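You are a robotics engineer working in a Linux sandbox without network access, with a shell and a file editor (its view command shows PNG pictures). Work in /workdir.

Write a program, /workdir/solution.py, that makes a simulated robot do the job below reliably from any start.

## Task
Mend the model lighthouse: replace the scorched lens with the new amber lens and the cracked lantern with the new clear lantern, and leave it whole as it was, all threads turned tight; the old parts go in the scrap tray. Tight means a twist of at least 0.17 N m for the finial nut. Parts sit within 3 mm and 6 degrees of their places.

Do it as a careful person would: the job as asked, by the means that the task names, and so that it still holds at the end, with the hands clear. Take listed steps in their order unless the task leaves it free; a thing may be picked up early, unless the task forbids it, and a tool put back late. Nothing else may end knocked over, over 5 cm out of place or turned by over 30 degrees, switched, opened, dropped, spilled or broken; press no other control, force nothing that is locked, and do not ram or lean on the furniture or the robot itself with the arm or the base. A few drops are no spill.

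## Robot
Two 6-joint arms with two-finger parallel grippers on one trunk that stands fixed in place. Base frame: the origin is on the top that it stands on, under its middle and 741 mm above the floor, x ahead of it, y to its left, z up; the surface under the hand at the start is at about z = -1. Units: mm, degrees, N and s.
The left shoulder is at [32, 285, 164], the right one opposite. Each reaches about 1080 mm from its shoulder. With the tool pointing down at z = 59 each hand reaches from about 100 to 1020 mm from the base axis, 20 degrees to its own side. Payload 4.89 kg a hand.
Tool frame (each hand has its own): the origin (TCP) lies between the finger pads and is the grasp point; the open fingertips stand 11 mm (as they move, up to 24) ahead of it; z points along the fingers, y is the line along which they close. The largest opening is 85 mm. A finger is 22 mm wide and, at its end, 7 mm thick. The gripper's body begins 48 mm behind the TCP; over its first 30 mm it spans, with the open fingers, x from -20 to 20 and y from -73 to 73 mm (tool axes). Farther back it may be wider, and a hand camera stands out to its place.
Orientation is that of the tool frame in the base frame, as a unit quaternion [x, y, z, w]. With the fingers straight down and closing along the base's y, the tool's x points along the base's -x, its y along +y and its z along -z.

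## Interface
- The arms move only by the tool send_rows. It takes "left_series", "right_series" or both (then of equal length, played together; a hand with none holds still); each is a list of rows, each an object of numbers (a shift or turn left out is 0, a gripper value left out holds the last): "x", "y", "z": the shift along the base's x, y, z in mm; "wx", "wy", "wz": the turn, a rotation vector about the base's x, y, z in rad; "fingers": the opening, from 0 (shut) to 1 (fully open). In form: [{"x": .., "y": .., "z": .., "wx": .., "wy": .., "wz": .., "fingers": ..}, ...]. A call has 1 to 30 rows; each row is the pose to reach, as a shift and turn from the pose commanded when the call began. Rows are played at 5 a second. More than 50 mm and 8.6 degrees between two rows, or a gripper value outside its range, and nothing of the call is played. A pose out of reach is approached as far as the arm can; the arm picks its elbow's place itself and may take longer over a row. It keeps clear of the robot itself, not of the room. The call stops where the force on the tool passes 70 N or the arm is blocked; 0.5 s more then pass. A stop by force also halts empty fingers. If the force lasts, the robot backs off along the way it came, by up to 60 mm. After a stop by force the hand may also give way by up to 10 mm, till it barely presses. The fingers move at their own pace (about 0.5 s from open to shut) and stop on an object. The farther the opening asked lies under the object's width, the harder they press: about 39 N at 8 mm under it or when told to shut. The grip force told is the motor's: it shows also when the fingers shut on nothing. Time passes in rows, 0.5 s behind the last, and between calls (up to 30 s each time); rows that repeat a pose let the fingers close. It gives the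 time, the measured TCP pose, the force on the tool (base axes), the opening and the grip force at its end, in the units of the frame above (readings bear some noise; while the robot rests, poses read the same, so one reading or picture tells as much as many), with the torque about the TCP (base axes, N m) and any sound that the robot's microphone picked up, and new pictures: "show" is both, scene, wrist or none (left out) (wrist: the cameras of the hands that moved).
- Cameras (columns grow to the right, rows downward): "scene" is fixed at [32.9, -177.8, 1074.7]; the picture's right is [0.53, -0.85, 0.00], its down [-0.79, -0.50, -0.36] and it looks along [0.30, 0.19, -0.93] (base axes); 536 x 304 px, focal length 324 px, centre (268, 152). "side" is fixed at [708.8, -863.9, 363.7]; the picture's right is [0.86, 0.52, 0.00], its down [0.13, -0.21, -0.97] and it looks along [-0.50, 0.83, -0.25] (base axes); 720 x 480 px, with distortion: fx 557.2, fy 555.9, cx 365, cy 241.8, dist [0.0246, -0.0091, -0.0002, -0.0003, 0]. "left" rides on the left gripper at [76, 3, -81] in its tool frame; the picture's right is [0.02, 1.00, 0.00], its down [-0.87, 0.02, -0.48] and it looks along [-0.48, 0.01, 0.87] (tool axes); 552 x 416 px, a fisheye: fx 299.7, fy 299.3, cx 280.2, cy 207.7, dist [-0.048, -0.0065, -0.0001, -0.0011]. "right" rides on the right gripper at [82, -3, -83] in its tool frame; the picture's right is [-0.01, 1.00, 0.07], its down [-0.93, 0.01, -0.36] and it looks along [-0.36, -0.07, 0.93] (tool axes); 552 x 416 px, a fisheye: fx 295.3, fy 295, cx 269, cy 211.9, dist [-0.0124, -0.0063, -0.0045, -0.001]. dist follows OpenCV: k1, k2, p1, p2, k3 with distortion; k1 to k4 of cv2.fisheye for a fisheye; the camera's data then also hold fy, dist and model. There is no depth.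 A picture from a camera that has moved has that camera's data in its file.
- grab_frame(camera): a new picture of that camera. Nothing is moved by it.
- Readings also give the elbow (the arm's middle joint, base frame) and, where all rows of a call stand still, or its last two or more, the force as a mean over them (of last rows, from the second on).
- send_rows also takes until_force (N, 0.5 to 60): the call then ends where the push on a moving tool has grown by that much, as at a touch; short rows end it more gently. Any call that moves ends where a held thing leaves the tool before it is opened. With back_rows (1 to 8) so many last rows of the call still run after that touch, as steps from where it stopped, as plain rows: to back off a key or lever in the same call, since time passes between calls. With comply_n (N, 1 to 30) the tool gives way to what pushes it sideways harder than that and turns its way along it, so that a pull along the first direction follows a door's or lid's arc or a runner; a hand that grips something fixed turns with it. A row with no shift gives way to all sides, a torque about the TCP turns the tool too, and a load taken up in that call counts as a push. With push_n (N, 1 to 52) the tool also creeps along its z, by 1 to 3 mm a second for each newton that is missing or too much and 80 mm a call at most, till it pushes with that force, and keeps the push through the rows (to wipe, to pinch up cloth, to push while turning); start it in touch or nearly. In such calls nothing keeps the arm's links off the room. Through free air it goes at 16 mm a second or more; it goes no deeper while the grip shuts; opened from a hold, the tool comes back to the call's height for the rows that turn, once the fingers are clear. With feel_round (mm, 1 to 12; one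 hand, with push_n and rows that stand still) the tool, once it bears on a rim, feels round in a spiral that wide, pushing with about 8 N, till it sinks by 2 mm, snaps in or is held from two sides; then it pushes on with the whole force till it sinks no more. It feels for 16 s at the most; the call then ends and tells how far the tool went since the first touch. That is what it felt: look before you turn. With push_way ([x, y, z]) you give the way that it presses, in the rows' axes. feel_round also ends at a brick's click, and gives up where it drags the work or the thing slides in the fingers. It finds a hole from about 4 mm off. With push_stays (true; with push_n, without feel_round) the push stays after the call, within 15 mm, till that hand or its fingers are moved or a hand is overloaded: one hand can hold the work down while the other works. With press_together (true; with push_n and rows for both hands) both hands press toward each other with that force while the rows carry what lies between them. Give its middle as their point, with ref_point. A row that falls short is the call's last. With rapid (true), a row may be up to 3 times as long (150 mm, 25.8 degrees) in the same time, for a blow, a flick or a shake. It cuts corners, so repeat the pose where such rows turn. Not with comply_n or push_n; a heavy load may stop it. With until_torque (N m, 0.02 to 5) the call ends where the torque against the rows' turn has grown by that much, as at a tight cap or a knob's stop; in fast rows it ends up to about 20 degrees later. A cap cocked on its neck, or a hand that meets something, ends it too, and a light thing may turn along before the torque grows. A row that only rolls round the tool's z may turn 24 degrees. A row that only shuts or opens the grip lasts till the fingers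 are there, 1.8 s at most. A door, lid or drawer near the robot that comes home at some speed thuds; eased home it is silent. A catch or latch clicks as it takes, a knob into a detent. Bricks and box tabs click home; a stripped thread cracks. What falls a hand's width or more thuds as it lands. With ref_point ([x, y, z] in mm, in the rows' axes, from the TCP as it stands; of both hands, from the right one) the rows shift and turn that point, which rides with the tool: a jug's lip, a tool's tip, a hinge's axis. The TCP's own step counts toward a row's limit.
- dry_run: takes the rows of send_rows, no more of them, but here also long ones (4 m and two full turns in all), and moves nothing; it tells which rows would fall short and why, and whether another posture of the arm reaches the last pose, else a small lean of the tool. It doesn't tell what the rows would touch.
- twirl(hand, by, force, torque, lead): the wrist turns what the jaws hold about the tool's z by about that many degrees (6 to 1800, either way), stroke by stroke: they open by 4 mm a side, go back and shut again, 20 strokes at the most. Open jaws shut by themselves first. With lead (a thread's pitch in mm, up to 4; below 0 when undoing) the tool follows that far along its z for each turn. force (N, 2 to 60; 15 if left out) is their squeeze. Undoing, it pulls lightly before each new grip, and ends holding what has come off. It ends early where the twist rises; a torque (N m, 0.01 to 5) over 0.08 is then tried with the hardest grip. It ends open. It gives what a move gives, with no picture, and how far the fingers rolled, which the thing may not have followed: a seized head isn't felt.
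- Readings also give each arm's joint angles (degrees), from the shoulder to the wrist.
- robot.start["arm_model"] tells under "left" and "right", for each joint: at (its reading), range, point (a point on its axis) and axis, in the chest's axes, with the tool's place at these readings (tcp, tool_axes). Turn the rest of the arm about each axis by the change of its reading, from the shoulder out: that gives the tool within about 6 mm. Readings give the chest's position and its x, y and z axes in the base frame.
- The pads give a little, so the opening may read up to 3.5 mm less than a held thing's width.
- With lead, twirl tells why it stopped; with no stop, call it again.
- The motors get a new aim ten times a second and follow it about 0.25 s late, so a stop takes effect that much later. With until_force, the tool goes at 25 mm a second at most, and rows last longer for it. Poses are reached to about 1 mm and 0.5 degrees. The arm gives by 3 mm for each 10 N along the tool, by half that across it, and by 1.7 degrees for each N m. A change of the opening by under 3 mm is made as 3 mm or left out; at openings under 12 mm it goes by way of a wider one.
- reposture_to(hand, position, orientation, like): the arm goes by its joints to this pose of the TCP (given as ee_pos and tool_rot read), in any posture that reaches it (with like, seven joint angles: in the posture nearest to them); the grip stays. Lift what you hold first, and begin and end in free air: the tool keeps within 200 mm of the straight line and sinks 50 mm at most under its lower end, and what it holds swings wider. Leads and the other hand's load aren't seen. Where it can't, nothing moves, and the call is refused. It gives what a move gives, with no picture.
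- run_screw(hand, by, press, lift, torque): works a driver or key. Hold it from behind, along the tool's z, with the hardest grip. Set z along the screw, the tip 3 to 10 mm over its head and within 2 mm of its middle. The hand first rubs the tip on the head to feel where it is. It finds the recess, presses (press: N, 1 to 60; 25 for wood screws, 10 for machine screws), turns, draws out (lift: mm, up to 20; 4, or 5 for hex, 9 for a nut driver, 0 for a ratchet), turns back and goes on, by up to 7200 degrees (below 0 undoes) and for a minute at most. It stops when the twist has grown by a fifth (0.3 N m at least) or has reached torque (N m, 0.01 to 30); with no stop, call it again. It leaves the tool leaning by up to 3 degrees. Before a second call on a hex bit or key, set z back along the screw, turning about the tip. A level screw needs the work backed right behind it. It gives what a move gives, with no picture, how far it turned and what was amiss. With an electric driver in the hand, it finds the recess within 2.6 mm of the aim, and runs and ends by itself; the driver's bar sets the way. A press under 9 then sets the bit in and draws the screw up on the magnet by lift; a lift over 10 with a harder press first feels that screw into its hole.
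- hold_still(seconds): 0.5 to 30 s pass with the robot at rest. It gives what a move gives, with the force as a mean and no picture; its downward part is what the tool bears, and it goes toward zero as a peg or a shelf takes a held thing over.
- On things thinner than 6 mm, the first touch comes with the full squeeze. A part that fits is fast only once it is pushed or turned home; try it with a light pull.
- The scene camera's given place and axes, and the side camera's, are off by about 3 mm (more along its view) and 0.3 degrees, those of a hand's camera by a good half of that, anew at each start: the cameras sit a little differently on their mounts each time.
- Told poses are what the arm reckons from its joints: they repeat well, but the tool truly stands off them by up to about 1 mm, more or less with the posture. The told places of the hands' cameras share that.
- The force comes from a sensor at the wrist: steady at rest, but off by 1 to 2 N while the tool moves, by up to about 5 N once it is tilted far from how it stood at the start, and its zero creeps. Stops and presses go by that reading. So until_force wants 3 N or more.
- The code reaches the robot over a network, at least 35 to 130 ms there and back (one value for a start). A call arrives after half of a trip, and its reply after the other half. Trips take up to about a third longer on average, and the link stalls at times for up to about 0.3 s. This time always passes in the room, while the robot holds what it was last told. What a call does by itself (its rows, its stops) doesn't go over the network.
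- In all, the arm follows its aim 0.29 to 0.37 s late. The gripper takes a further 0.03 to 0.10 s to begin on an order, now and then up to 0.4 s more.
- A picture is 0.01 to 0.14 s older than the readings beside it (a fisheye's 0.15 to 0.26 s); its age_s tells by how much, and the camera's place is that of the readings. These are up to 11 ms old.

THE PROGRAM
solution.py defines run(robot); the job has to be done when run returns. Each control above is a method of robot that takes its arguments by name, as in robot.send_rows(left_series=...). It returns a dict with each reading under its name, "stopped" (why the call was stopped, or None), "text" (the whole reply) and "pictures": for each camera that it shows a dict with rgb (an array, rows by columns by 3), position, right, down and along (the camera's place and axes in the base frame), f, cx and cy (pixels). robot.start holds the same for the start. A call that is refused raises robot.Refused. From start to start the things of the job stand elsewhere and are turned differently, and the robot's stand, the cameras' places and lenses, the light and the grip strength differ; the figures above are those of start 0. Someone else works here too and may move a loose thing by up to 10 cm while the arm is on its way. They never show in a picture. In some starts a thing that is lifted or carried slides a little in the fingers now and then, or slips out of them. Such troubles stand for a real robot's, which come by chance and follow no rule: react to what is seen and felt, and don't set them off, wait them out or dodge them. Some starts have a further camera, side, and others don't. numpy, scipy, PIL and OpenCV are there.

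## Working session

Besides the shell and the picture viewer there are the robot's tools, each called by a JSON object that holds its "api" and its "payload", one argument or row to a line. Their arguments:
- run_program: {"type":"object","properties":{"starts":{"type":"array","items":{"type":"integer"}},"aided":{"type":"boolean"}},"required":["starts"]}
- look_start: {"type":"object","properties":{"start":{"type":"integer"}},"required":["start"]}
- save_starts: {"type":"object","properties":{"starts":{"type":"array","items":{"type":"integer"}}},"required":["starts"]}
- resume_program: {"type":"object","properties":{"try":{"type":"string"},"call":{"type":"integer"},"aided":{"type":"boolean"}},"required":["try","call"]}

Start 0 reads:
clock: 0.0
left_ee_pos: [567.0, 177.6, 346.6]
left_tool_rot: [0.0, 1.0, 0.0, 0.0]
left_ft_force: [-0.1, 0.2, 0.2]
left_torque: [-0.03, -0.01, 0.0]
left_width: 85.2
left_grip_force: 0.1
left_joint angles: [11.7, 7.3, 0.0, 82.3, 89.5, 90.0, 11.8]
left_elbow: [111.1, 402.1, 586.1]
right_ee_pos: [494.4, -264.8, 338.9]
right_tool_rot: [-0.001, 1.0, 0.0, 0.001]
right_ft_force: [-0.1, -0.1, 0.0]
right_torque: [0.02, -0.01, 0.0]
right_width: 85.2
right_grip_force: 0.1
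right_joint angles: [2.7, -6.9, 0.0, 97.7, 90.8, 90.0, 2.7]
right_elbow: [9.0, -415.0, 585.8]
chest position: [-0.1, -0.1, 164.0]
chest axes: [[1.0, 0.0, 0.0], [0.0, 1.0, 0.0], [0.0, 0.0, 1.0]]
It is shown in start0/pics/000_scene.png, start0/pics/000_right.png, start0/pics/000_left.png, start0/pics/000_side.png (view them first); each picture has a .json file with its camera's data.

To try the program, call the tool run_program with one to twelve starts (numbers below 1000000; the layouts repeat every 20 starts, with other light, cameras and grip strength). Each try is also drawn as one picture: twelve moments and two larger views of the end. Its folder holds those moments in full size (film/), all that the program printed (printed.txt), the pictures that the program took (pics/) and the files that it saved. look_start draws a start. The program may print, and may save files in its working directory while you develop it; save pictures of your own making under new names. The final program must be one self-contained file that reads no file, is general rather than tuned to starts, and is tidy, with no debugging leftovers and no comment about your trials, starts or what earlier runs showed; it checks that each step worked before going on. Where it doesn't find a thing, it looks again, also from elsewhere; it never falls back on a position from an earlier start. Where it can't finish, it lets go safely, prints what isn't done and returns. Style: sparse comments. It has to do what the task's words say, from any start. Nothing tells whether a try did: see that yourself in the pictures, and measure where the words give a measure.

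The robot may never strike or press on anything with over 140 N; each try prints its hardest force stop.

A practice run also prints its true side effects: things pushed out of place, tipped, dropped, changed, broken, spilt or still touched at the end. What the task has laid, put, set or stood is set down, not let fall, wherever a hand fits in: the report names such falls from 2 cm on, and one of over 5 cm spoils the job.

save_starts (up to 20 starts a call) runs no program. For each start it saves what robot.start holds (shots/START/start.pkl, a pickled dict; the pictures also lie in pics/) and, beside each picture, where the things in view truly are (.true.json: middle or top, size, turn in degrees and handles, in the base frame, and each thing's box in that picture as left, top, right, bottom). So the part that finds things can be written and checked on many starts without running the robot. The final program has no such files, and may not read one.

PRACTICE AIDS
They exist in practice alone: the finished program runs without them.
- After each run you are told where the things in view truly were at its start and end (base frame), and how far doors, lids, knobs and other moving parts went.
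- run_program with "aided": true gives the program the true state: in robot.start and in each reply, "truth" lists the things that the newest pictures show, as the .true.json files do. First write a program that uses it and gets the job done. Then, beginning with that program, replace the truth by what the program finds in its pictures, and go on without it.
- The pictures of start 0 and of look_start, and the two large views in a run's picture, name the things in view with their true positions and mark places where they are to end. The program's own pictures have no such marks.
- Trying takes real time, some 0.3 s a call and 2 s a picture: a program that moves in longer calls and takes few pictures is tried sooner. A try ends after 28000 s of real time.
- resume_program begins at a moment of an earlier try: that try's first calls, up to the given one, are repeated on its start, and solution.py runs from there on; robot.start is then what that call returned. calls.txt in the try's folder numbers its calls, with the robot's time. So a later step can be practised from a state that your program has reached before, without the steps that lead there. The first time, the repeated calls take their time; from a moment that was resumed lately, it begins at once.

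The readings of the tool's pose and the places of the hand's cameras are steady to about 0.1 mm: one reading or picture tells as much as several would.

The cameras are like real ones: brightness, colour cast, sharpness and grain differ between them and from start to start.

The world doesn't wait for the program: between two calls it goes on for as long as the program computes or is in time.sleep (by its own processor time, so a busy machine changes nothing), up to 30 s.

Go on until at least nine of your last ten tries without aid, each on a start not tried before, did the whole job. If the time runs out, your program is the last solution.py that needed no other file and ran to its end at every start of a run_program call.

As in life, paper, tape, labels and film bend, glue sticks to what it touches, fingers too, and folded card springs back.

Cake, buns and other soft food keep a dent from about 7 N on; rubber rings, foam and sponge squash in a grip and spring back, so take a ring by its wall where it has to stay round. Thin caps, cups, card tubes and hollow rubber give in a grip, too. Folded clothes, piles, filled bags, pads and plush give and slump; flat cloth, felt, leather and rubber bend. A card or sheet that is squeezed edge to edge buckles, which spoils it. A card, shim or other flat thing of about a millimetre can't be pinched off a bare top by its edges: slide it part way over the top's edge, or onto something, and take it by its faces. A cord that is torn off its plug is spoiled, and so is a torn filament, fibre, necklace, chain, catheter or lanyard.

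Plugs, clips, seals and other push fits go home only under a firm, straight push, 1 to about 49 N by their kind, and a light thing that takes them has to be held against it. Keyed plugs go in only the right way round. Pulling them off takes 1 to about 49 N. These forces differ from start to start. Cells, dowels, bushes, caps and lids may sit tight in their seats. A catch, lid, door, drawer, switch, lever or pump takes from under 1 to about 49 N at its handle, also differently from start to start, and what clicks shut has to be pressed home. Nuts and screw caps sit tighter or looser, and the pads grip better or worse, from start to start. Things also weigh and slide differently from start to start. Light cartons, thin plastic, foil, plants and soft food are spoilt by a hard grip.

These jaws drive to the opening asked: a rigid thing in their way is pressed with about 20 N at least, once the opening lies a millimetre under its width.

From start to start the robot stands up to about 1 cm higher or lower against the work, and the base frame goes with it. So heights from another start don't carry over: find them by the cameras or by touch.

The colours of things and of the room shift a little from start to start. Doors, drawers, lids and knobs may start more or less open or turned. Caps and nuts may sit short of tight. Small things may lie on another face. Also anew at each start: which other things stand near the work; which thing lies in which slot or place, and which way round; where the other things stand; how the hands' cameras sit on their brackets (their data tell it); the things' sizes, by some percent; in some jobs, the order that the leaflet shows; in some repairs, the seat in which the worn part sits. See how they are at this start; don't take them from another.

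```bash
cd /workdir; ls -laR . | head -50; cat start0/pics/*.json; nproc; free -g; python3 -c "import cv2, scipy, numpy; print(cv2.__version__, scipy.__version__, numpy.__version__)"
```

```text
.:
total 16
drwxr-xr-x  4 agent agent 4096 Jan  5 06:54 .
drwxr-xr-x 22 root  root  4096 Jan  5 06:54 ..
drwxr-xr-x  2 agent agent 4096 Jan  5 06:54 pics
drwxr-xr-x  3 agent agent 4096 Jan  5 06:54 start0

./pics:
total 8
drwxr-xr-x 2 agent agent 4096 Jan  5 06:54 .
drwxr-xr-x 4 agent agent 4096 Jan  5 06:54 ..

./start0:
total 12
drwxr-xr-x 3 agent agent 4096 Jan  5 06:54 .
drwxr-xr-x 4 agent agent 4096 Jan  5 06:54 ..
drwxr-xr-x 2 agent agent 4096 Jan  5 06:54 pics

./start0/pics:
total 1452
drwxr-xr-x 2 agent agent   4096 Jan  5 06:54 .
drwxr-xr-x 3 agent agent   4096 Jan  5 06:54 ..
-rw-r--r-- 1 agent agent    273 Jan  1  1970 000_left.json
-rw-r--r-- 1 agent agent 338576 Jan  1  1970 000_left.png
-rw-r--r-- 1 agent agent    274 Jan  1  1970 000_right.json
-rw-r--r-- 1 agent agent 295106 Jan  1  1970 000_right.png
-rw-r--r-- 1 agent agent    195 Jan  1  1970 000_scene.json
-rw-r--r-- 1 agent agent 273295 Jan  1  1970 000_scene.png
-rw-r--r-- 1 agent agent    275 Jan  1  1970 000_side.json
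-rw-r--r-- 1 agent agent 547333 Jan  1  1970 000_side.png
{"position": [491.5, 182.1, 426.4], "right": [-0.0205, 0.9998, -0.0038], "down": [0.8749, 0.0198, 0.484], "along": [0.4839, 0.0065, -0.8751], "f": 299.7, "cx": 280.2, "cy": 207.7, "fy": 299.3, "dist": [-0.048, -0.0065, -0.0001, -0.0011], "model": "fisheye", "age_s": 0.231}{"position": [412.9, -268.5, 422.9], "right": [0.0098, 0.9974, -0.0707], "down": [0.9336, 0.0161, 0.3578], "along": [0.358, -0.0696, -0.9311], "f": 295.3, "cx": 269.0, "cy": 211.9, "fy": 295.0, "dist": [-0.0124, -0.0063, -0.0045, -0.001], "model": "fisheye", "age_s": 0.191}{"position": [32.9, -177.8, 1074.7], "right": [0.5334, -0.8459, 0.0], "down": [-0.7908, -0.4986, -0.3551], "along": [0.3004, 0.1894, -0.9348], "f": 323.8, "cx": 268.0, "cy": 152.0, "age_s": 0.03}{"position": [708.8, -863.9, 363.7], "right": [0.8562, 0.5166, 0.0], "down": [0.1282, -0.2124, -0.9687], "along": [-0.5004, 0.8295, -0.2481], "f": 557.2, "cx": 365.0, "cy": 241.8, "fy": 555.9, "dist": [0.0246, -0.0091, -0.0002, -0.0003, 0], "model": "radial", "age_s": 0.029}2
               total        used        free      shared  buff/cache   available
Mem:               3           0           3           0           0           3
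Swap:              0           0           0
4.12.0 1.16.1 2.3.5
```

View /workdir/start0/pics/000_scene.png

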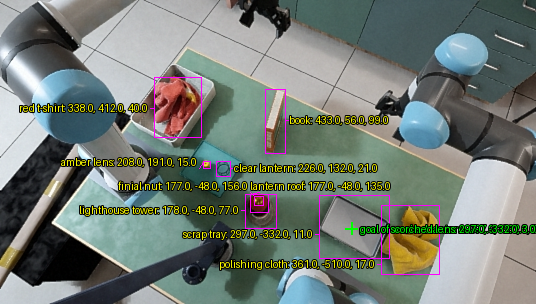

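View /workdir/start0/pics/000_right.png

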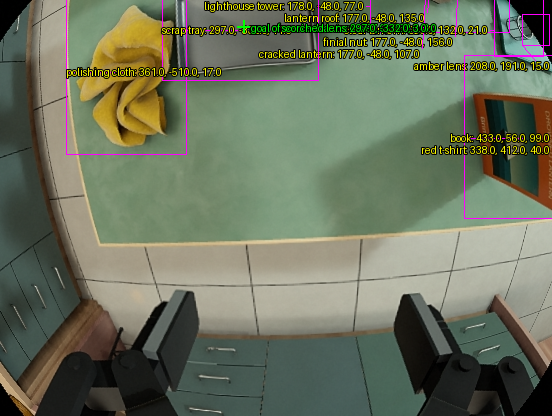

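View /workdir/start0/pics/000_left.png

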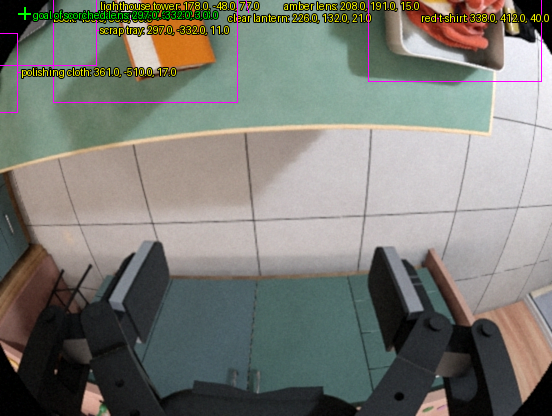

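View /workdir/start0/pics/000_side.png

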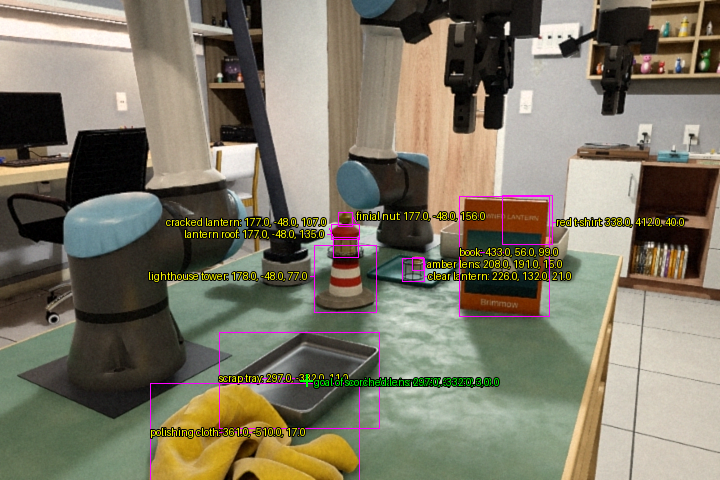

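{"api": "save_starts", "payload": {
  "starts": [0,1,2,3,4,5,6,7,8,9,10,11,12,13,14,15,16,17,18,19]
}}

```text
shots/0: start.pkl, pics/000_scene.true.json, pics/000_right.true.json, pics/000_left.true.json, pics/000_side.true.json
shots/1: start.pkl, pics/000_scene.true.json, pics/000_right.true.json, pics/000_left.true.json, pics/000_side.true.json
shots/2: start.pkl, pics/000_scene.true.json, pics/000_right.true.json, pics/000_left.true.json, pics/000_side.true.json
shots/3: start.pkl, pics/000_scene.true.json, pics/000_right.true.json, pics/000_left.true.json, pics/000_side.true.json
shots/4: start.pkl, pics/000_scene.true.json, pics/000_right.true.json, pics/000_left.true.json, pics/000_side.true.json
shots/5: start.pkl, pics/000_scene.true.json, pics/000_right.true.json, pics/000_left.true.json, pics/000_side.true.json
shots/6: start.pkl, pics/000_scene.true.json, pics/000_right.true.json, pics/000_left.true.json, pics/000_side.true.json
shots/7: start.pkl, pics/000_scene.true.json, pics/000_right.true.json, pics/000_left.true.json, pics/000_side.true.json
shots/8: start.pkl, pics/000_scene.true.json, pics/000_right.true.json, pics/000_left.true.json, pics/000_side.true.json
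shots/9: start.pkl, pics/000_scene.true.json, pics/000_right.true.json, pics/000_left.true.json, pics/000_side.true.json
shots/10: start.pkl, pics/000_scene.true.json, pics/000_right.true.json, pics/000_left.true.json, pics/000_side.true.json
shots/11: start.pkl, pics/000_scene.true.json, pics/000_right.true.json, pics/000_left.true.json, pics/000_side.true.json
shots/12: start.pkl, pics/000_scene.true.json, pics/000_right.true.json, pics/000_left.true.json, pics/000_side.true.json
shots/13: start.pkl, pics/000_scene.true.json, pics/000_right.true.json, pics/000_left.true.json, pics/000_side.true.json
shots/14: start.pkl, pics/000_scene.true.json, pics/000_right.true.json, pics/000_left.true.json, pics/000_side.true.json
shots/15: start.pkl, pics/000_scene.true.json, pics/000_right.true.json, pics/000_left.true.json, pics/000_side.true.json
shots/16: start.pkl, pics/000_scene.true.json, pics/000_right.true.json, pics/000_left.true.json, pics/000_side.true.json
shots/17: start.pkl, pics/000_scene.true.json, pics/000_right.true.json, pics/000_left.true.json, pics/000_side.true.json
shots/18: start.pkl, pics/000_scene.true.json, pics/000_right.true.json, pics/000_left.true.json, pics/000_side.true.json
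shots/19: start.pkl, pics/000_scene.true.json, pics/000_right.true.json, pics/000_left.true.json, pics/000_side.true.json
```

```bash
cd /workdir; ls shots/0 shots/0/pics; cat shots/0/pics/000_scene.true.json; echo; cat shots/0/pics/000_side.true.json; python3 -c "
import pickle
s=pickle.load(open('shots/0/start.pkl','rb'))
for k,v in s.items():
    if k=='pictures':
        for c,p in v.items(): print(c,{a:(b if a!='rgb' else b.shape) for a,b in p.items()})
    else: print(k,repr(v))
"
```

```text
shots/0:
pics
start.pkl

shots/0/pics:
000_left.json
000_left.png
000_left.true.json
000_right.json
000_right.png
000_right.true.json
000_scene.json
000_scene.png
000_scene.true.json
000_side.json
000_side.png
000_side.true.json
{"time_s": 0.0, "things": [{"name": "lighthouse tower", "centre": [178.0, -48.0, 77.0], "size": [117.0, 98.0, 157.0], "yaw": -122.0, "tilt": 0, "foot_top_z": [-1.0, 156.0], "box": [245, 194, 276, 228]}, {"name": "amber lens", "centre": [208.0, 191.0, 15.0], "size": [24.0, 23.0, 24.0], "yaw": 10.0, "tilt": 0, "foot_top_z": [3.0, 27.0], "box": [203, 161, 210, 168]}, {"name": "clear lantern", "centre": [226.0, 132.0, 21.0], "size": [44.0, 43.0, 35.0], "yaw": 160.0, "tilt": 0, "foot_top_z": [3.0, 38.0], "box": [216, 161, 230, 176]}, {"name": "lantern roof", "centre": [177.0, -48.0, 135.0], "size": [52.0, 52.0, 19.0], "yaw": -122.0, "tilt": 0, "foot_top_z": [125.0, 144.0], "box": [250, 194, 268, 212]}, {"name": "finial nut", "centre": [177.0, -48.0, 156.0], "size": [24.0, 24.0, 23.0], "yaw": -122.0, "tilt": 0, "foot_top_z": [144.0, 167.0], "box": [254, 196, 263, 205]}, {"name": "cracked lantern", "centre": [177.0, -48.0, 107.0], "size": [44.0, 43.0, 35.0], "yaw": -122.0, "tilt": 0, "foot_top_z": [90.0, 125.0]}, {"name": "scrap tray", "top": [297.0, -332.0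, 3.0], "size": [183.0, 127.0], "yaw": -87.0}, {"name": "book", "centre": [433.0, 56.0, 99.0], "size": [26.0, 136.0, 200.0], "yaw": -73.0, "tilt": 0, "foot_top_z": [-1.0, 198.0], "box": [265, 89, 285, 153]}, {"name": "scrap tray", "centre": [297.0, -332.0, 11.0], "size": [190.0, 133.0, 24.0], "yaw": -87.0, "tilt": 0, "foot_top_z": [-1.0, 23.0], "box": [319, 195, 389, 258]}, {"name": "polishing cloth", "centre": [361.0, -510.0, 17.0], "corners": [[236.0, -505.0, 10.0], [341.0, -627.0, 0.0], [465.0, -512.0, 15.0], [320.0, -437.0, 16.0]], "top_z": 48.0, "own_corners": [[441.0, -525.0, 0.0], [453.0, -450.0, 11.0], [252.0, -516.0, 0.0], [341.0, -627.0, 0.0]], "lies_open": 0.29, "box": [381, 205, 439, 274]}, {"name": "red t-shirt", "centre": [338.0, 412.0, 40.0], "corners": [[222.0, 391.0, 10.0], [260.0, 323.0, 37.0], [430.0, 411.0, 10.0], [420.0, 498.0, 5.0]], "top_z": 136.0, "own_corners": [[333.0, 486.0, 5.0], [355.0, 401.0, 5.0], [235.0, 390.0, 4.0], [416.0, 471.0, 4.0]], "lies_open": 0.16, "neck": [271.0, 334.0, 8.0], "box": [154, 77, 201, 137]}]}
{"time_s": 0.0, "things": [{"name": "lighthouse tower", "centre": [178.0, -48.0, 77.0], "size": [117.0, 98.0, 157.0], "yaw": -122.0, "tilt": 0, "foot_top_z": [-1.0, 156.0], "box": [314, 245, 376, 312]}, {"name": "amber lens", "centre": [208.0, 191.0, 15.0], "size": [24.0, 23.0, 24.0], "yaw": 10.0, "tilt": 0, "foot_top_z": [3.0, 27.0], "box": [412, 257, 423, 270]}, {"name": "clear lantern", "centre": [226.0, 132.0, 21.0], "size": [44.0, 43.0, 35.0], "yaw": 160.0, "tilt": 0, "foot_top_z": [3.0, 38.0], "box": [402, 258, 424, 281]}, {"name": "lantern roof", "centre": [177.0, -48.0, 135.0], "size": [52.0, 52.0, 19.0], "yaw": -122.0, "tilt": 0, "foot_top_z": [125.0, 144.0], "box": [331, 224, 359, 239]}, {"name": "finial nut", "centre":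 [177.0, -48.0, 156.0], "size": [24.0, 24.0, 23.0], "yaw": -122.0, "tilt": 0, "foot_top_z": [144.0, 167.0], "box": [338, 212, 352, 226]}, {"name": "cracked lantern", "centre": [177.0, -48.0, 107.0], "size": [44.0, 43.0, 35.0], "yaw": -122.0, "tilt": 0, "foot_top_z": [90.0, 125.0], "box": [333, 237, 358, 257]}, {"name": "scrap tray", "top": [297.0, -332.0, 3.0], "size": [183.0, 127.0], "yaw": -87.0}, {"name": "book", "centre": [433.0, 56.0, 99.0], "size": [26.0, 136.0, 200.0], "yaw": -73.0, "tilt": 0, "foot_top_z": [-1.0, 198.0], "box": [459, 196, 549, 316]}, {"name": "scrap tray", "centre": [297.0, -332.0, 11.0], "size": [190.0, 133.0, 24.0], "yaw": -87.0, "tilt": 0, "foot_top_z": [-1.0, 23.0], "box": [219, 332, 379, 428]}, {"name": "polishing cloth", "centre": [361.0, -510.0, 17.0], "corners": [[236.0, -505.0, 10.0], [341.0, -627.0, 0.0], [465.0, -512.0, 15.0], [320.0, -437.0, 16.0]], "top_z": 48.0, "own_corners": [[441.0, -525.0, 0.0], [453.0, -450.0, 11.0], [252.0, -516.0, 0.0], [341.0, -627.0, 0.0]], "lies_open": 0.29, "box": [150, 383, 359, 487]}, {"name": "red t-shirt", "centre": [338.0, 412.0, 40.0], "corners": [[222.0, 391.0, 10.0], [260.0, 323.0, 37.0], [430.0, 411.0, 10.0], [420.0, 498.0, 5.0]], "top_z": 136.0, "own_corners": [[333.0, 486.0, 5.0], [355.0, 401.0, 5.0], [235.0, 390.0, 4.0], [416.0, 471.0, 4.0]], "lies_open": 0.16, "neck": [271.0, 334.0, 8.0], "box": [502, 195, 552, 244]}]}stopped None
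text 'clock: 0.0\nleft_ee_pos: [567.0, 177.6, 346.6]\nleft_tool_rot: [0.0, 1.0, 0.0, 0.0]\nleft_ft_force: [-0.1, 0.2, 0.2]\nleft_torque: [-0.03, -0.01, 0.0]\nleft_width: 85.2\nleft_grip_force: 0.1\nleft_joint angles: [11.7, 7.3, 0.0, 82.3, 89.5, 90.0, 11.8]\nleft_elbow: [111.1, 402.1, 586.1]\nright_ee_pos: [494.4, -264.8, 338.9]\nright_tool_rot: [-0.001, 1.0, 0.0, 0.001]\nright_ft_force: [-0.1, -0.1, 0.0]\nright_torque: [0.02, -0.01, 0.0]\nright_width: 85.2\nright_grip_force: 0.1\nright_joint angles: [2.7, -6.9, 0.0, 97.7, 90.8, 90.0, 2.7]\nright_elbow: [9.0, -415.0, 585.8]\nchest position: [-0.1, -0.1, 164.0]\nchest axes: [[1.0, 0.0, 0.0], [0.0, 1.0, 0.0], [0.0, 0.0, 1.0]]'
clock 0.0
left_ee_pos [567.0, 177.6, 346.6]
left_tool_rot [0.0, 1.0, 0.0, 0.0]
left_ft_force [-0.1, 0.2, 0.2]
left_torque [-0.03, -0.01, 0.0]
left_width 85.2
left_grip_force 0.1
left_joint angles [11.7, 7.3, 0.0, 82.3, 89.5, 90.0, 11.8]
left_elbow [111.1, 402.1, 586.1]
right_ee_pos [494.4, -264.8, 338.9]
right_tool_rot [-0.001, 1.0, 0.0, 0.001]
right_ft_force [-0.1, -0.1, 0.0]
right_torque [0.02, -0.01, 0.0]
right_width 85.2
right_grip_force 0.1
right_joint angles [2.7, -6.9, 0.0, 97.7, 90.8, 90.0, 2.7]
right_elbow [9.0, -415.0, 585.8]
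chest position [-0.1, -0.1, 164.0]
chest axes [[1.0, 0.0, 0.0], [0.0, 1.0, 0.0], [0.0, 0.0, 1.0]]
scene {'position': array([  32.9, -177.8, 1074.7]), 'right': array([ 0.5334, -0.8459,  0.    ]), 'down': array([-0.7908, -0.4986, -0.3551]), 'along': array([ 0.3004,  0.1894, -0.9348]), 'f': 323.8, 'cx': 268.0, 'cy': 152.0, 'age_s': 0.03, 'rgb': (304, 536, 3)}
right {'position': array([ 412.9, -268.5,  422.9]), 'right': array([ 0.0098,  0.9974, -0.0707]), 'down': array([0.9336, 0.0161, 0.3578]), 'along': array([ 0.358 , -0.0696, -0.9311]), 'f': 295.3, 'cx': 269.0, 'cy': 211.9, 'fy': 295.0, 'dist': array([-0.0124, -0.0063, -0.0045, -0.001 ]), 'model': 'fisheye', 'age_s': 0.191, 'rgb': (416, 552, 3)}
left {'position': array([491.5, 182.1, 426.4]), 'right': array([-0.0205,  0.9998, -0.0038]), 'down': array([0.8749, 0.0198, 0.484 ]), 'along': array([ 0.4839,  0.0065, -0.8751]), 'f': 299.7, 'cx': 280.2, 'cy': 207.7, 'fy': 299.3, 'dist': array([-0.048 , -0.0065, -0.0001, -0.0011]), 'model': 'fisheye', 'age_s': 0.231, 'rgb': (416, 552, 3)}
side {'position': array([ 708.8, -863.9,  363.7]), 'right': array([0.8562, 0.5166, 0.    ]), 'down': array([ 0.1282, -0.2124, -0.9687]), 'along': array([-0.5004,  0.8295, -0.2481]), 'f': 557.2, 'cx': 365.0, 'cy': 241.8, 'fy': 555.9, 'dist': array([ 0.0246, -0.0091, -0.0002, -0.0003,  0.    ]), 'model': 'radial', 'age_s': 0.029, 'rgb': (480, 720, 3)}
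arm_model {'left': {'at': [11.74, 7.27, 0.01, 82.27, 89.53, 89.98, 11.78], 'range': [[-170.0, 170.0], [-95.0, 112.0], [0.0, 0.0], [2.0, 164.0], [-66.0, 273.0], [-170.0, 170.0], [-175.0, 175.0]], 'point': [[60.0, 420.0, 0.0], [31.9, 284.9, 0.0], [31.9, 284.9, 0.0], [111.3, 402.2, 421.6], [495.0, 322.4, 424.7], [469.2, 198.1, 424.7], [567.1, 177.7, 324.7]], 'axis': [[0.0, 0.0, -1.0], [0.2035, 0.9791, 0.0], [0.0, 0.0, 0.0], [0.2035, 0.9791, 0.0], [-0.2035, -0.9791, 0.0], [0.9791, -0.2035, -0.0003], [0.0003, 0.0002, 1.0]], 'slides': [False, False, False, False, False, False, False], 'tcp': [567.0, 177.7, 182.6], 'tool_axes': [[-1.0, -0.0006, 0.0003], [-0.0006, 1.0, -0.0002], [-0.0003, -0.0002, -1.0]]}, 'right': {'at': [2.74, -6.91, 0.0, 97.65, 90.84, 89.97, 2.65], 'range': [[-170.0, 170.0], [-95.0, 112.0], [0.0, 0.0], [2.0, 164.0], [-66.0, 273.0], [-170.0, 170.0], [-175.0, 175.0]], 'point': [[60.0, -420.0, 0.0], [53.4, -282.2, 0.0], [53.4, -282.2, 0.0], [8.6, -415.5, 421.9], [400.1, -396.7, 416.9], [394.0, -269.9, 416.9], [494.1, -265.0, 317.1]], 'axis': [[0.0, 0.0, 1.0], [-0.0478, 0.9989, 0.0], [0.0, 0.0, 0.0], [-0.0478, 0.9989, 0.0], [0.0478, -0.9989, 0.0], [-0.9989, -0.0478, -0.0017], [0.0017, 0.0006, -1.0]], 'slides': [False, False, False, False, False, False, False], 'tcp': [494.3, -264.9, 175.0], 'tool_axes': [[-1.0, -0.0015, -0.0017], [-0.0015, 1.0, 0.0006], [0.0017, 0.0006, -1.0]]}}
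```

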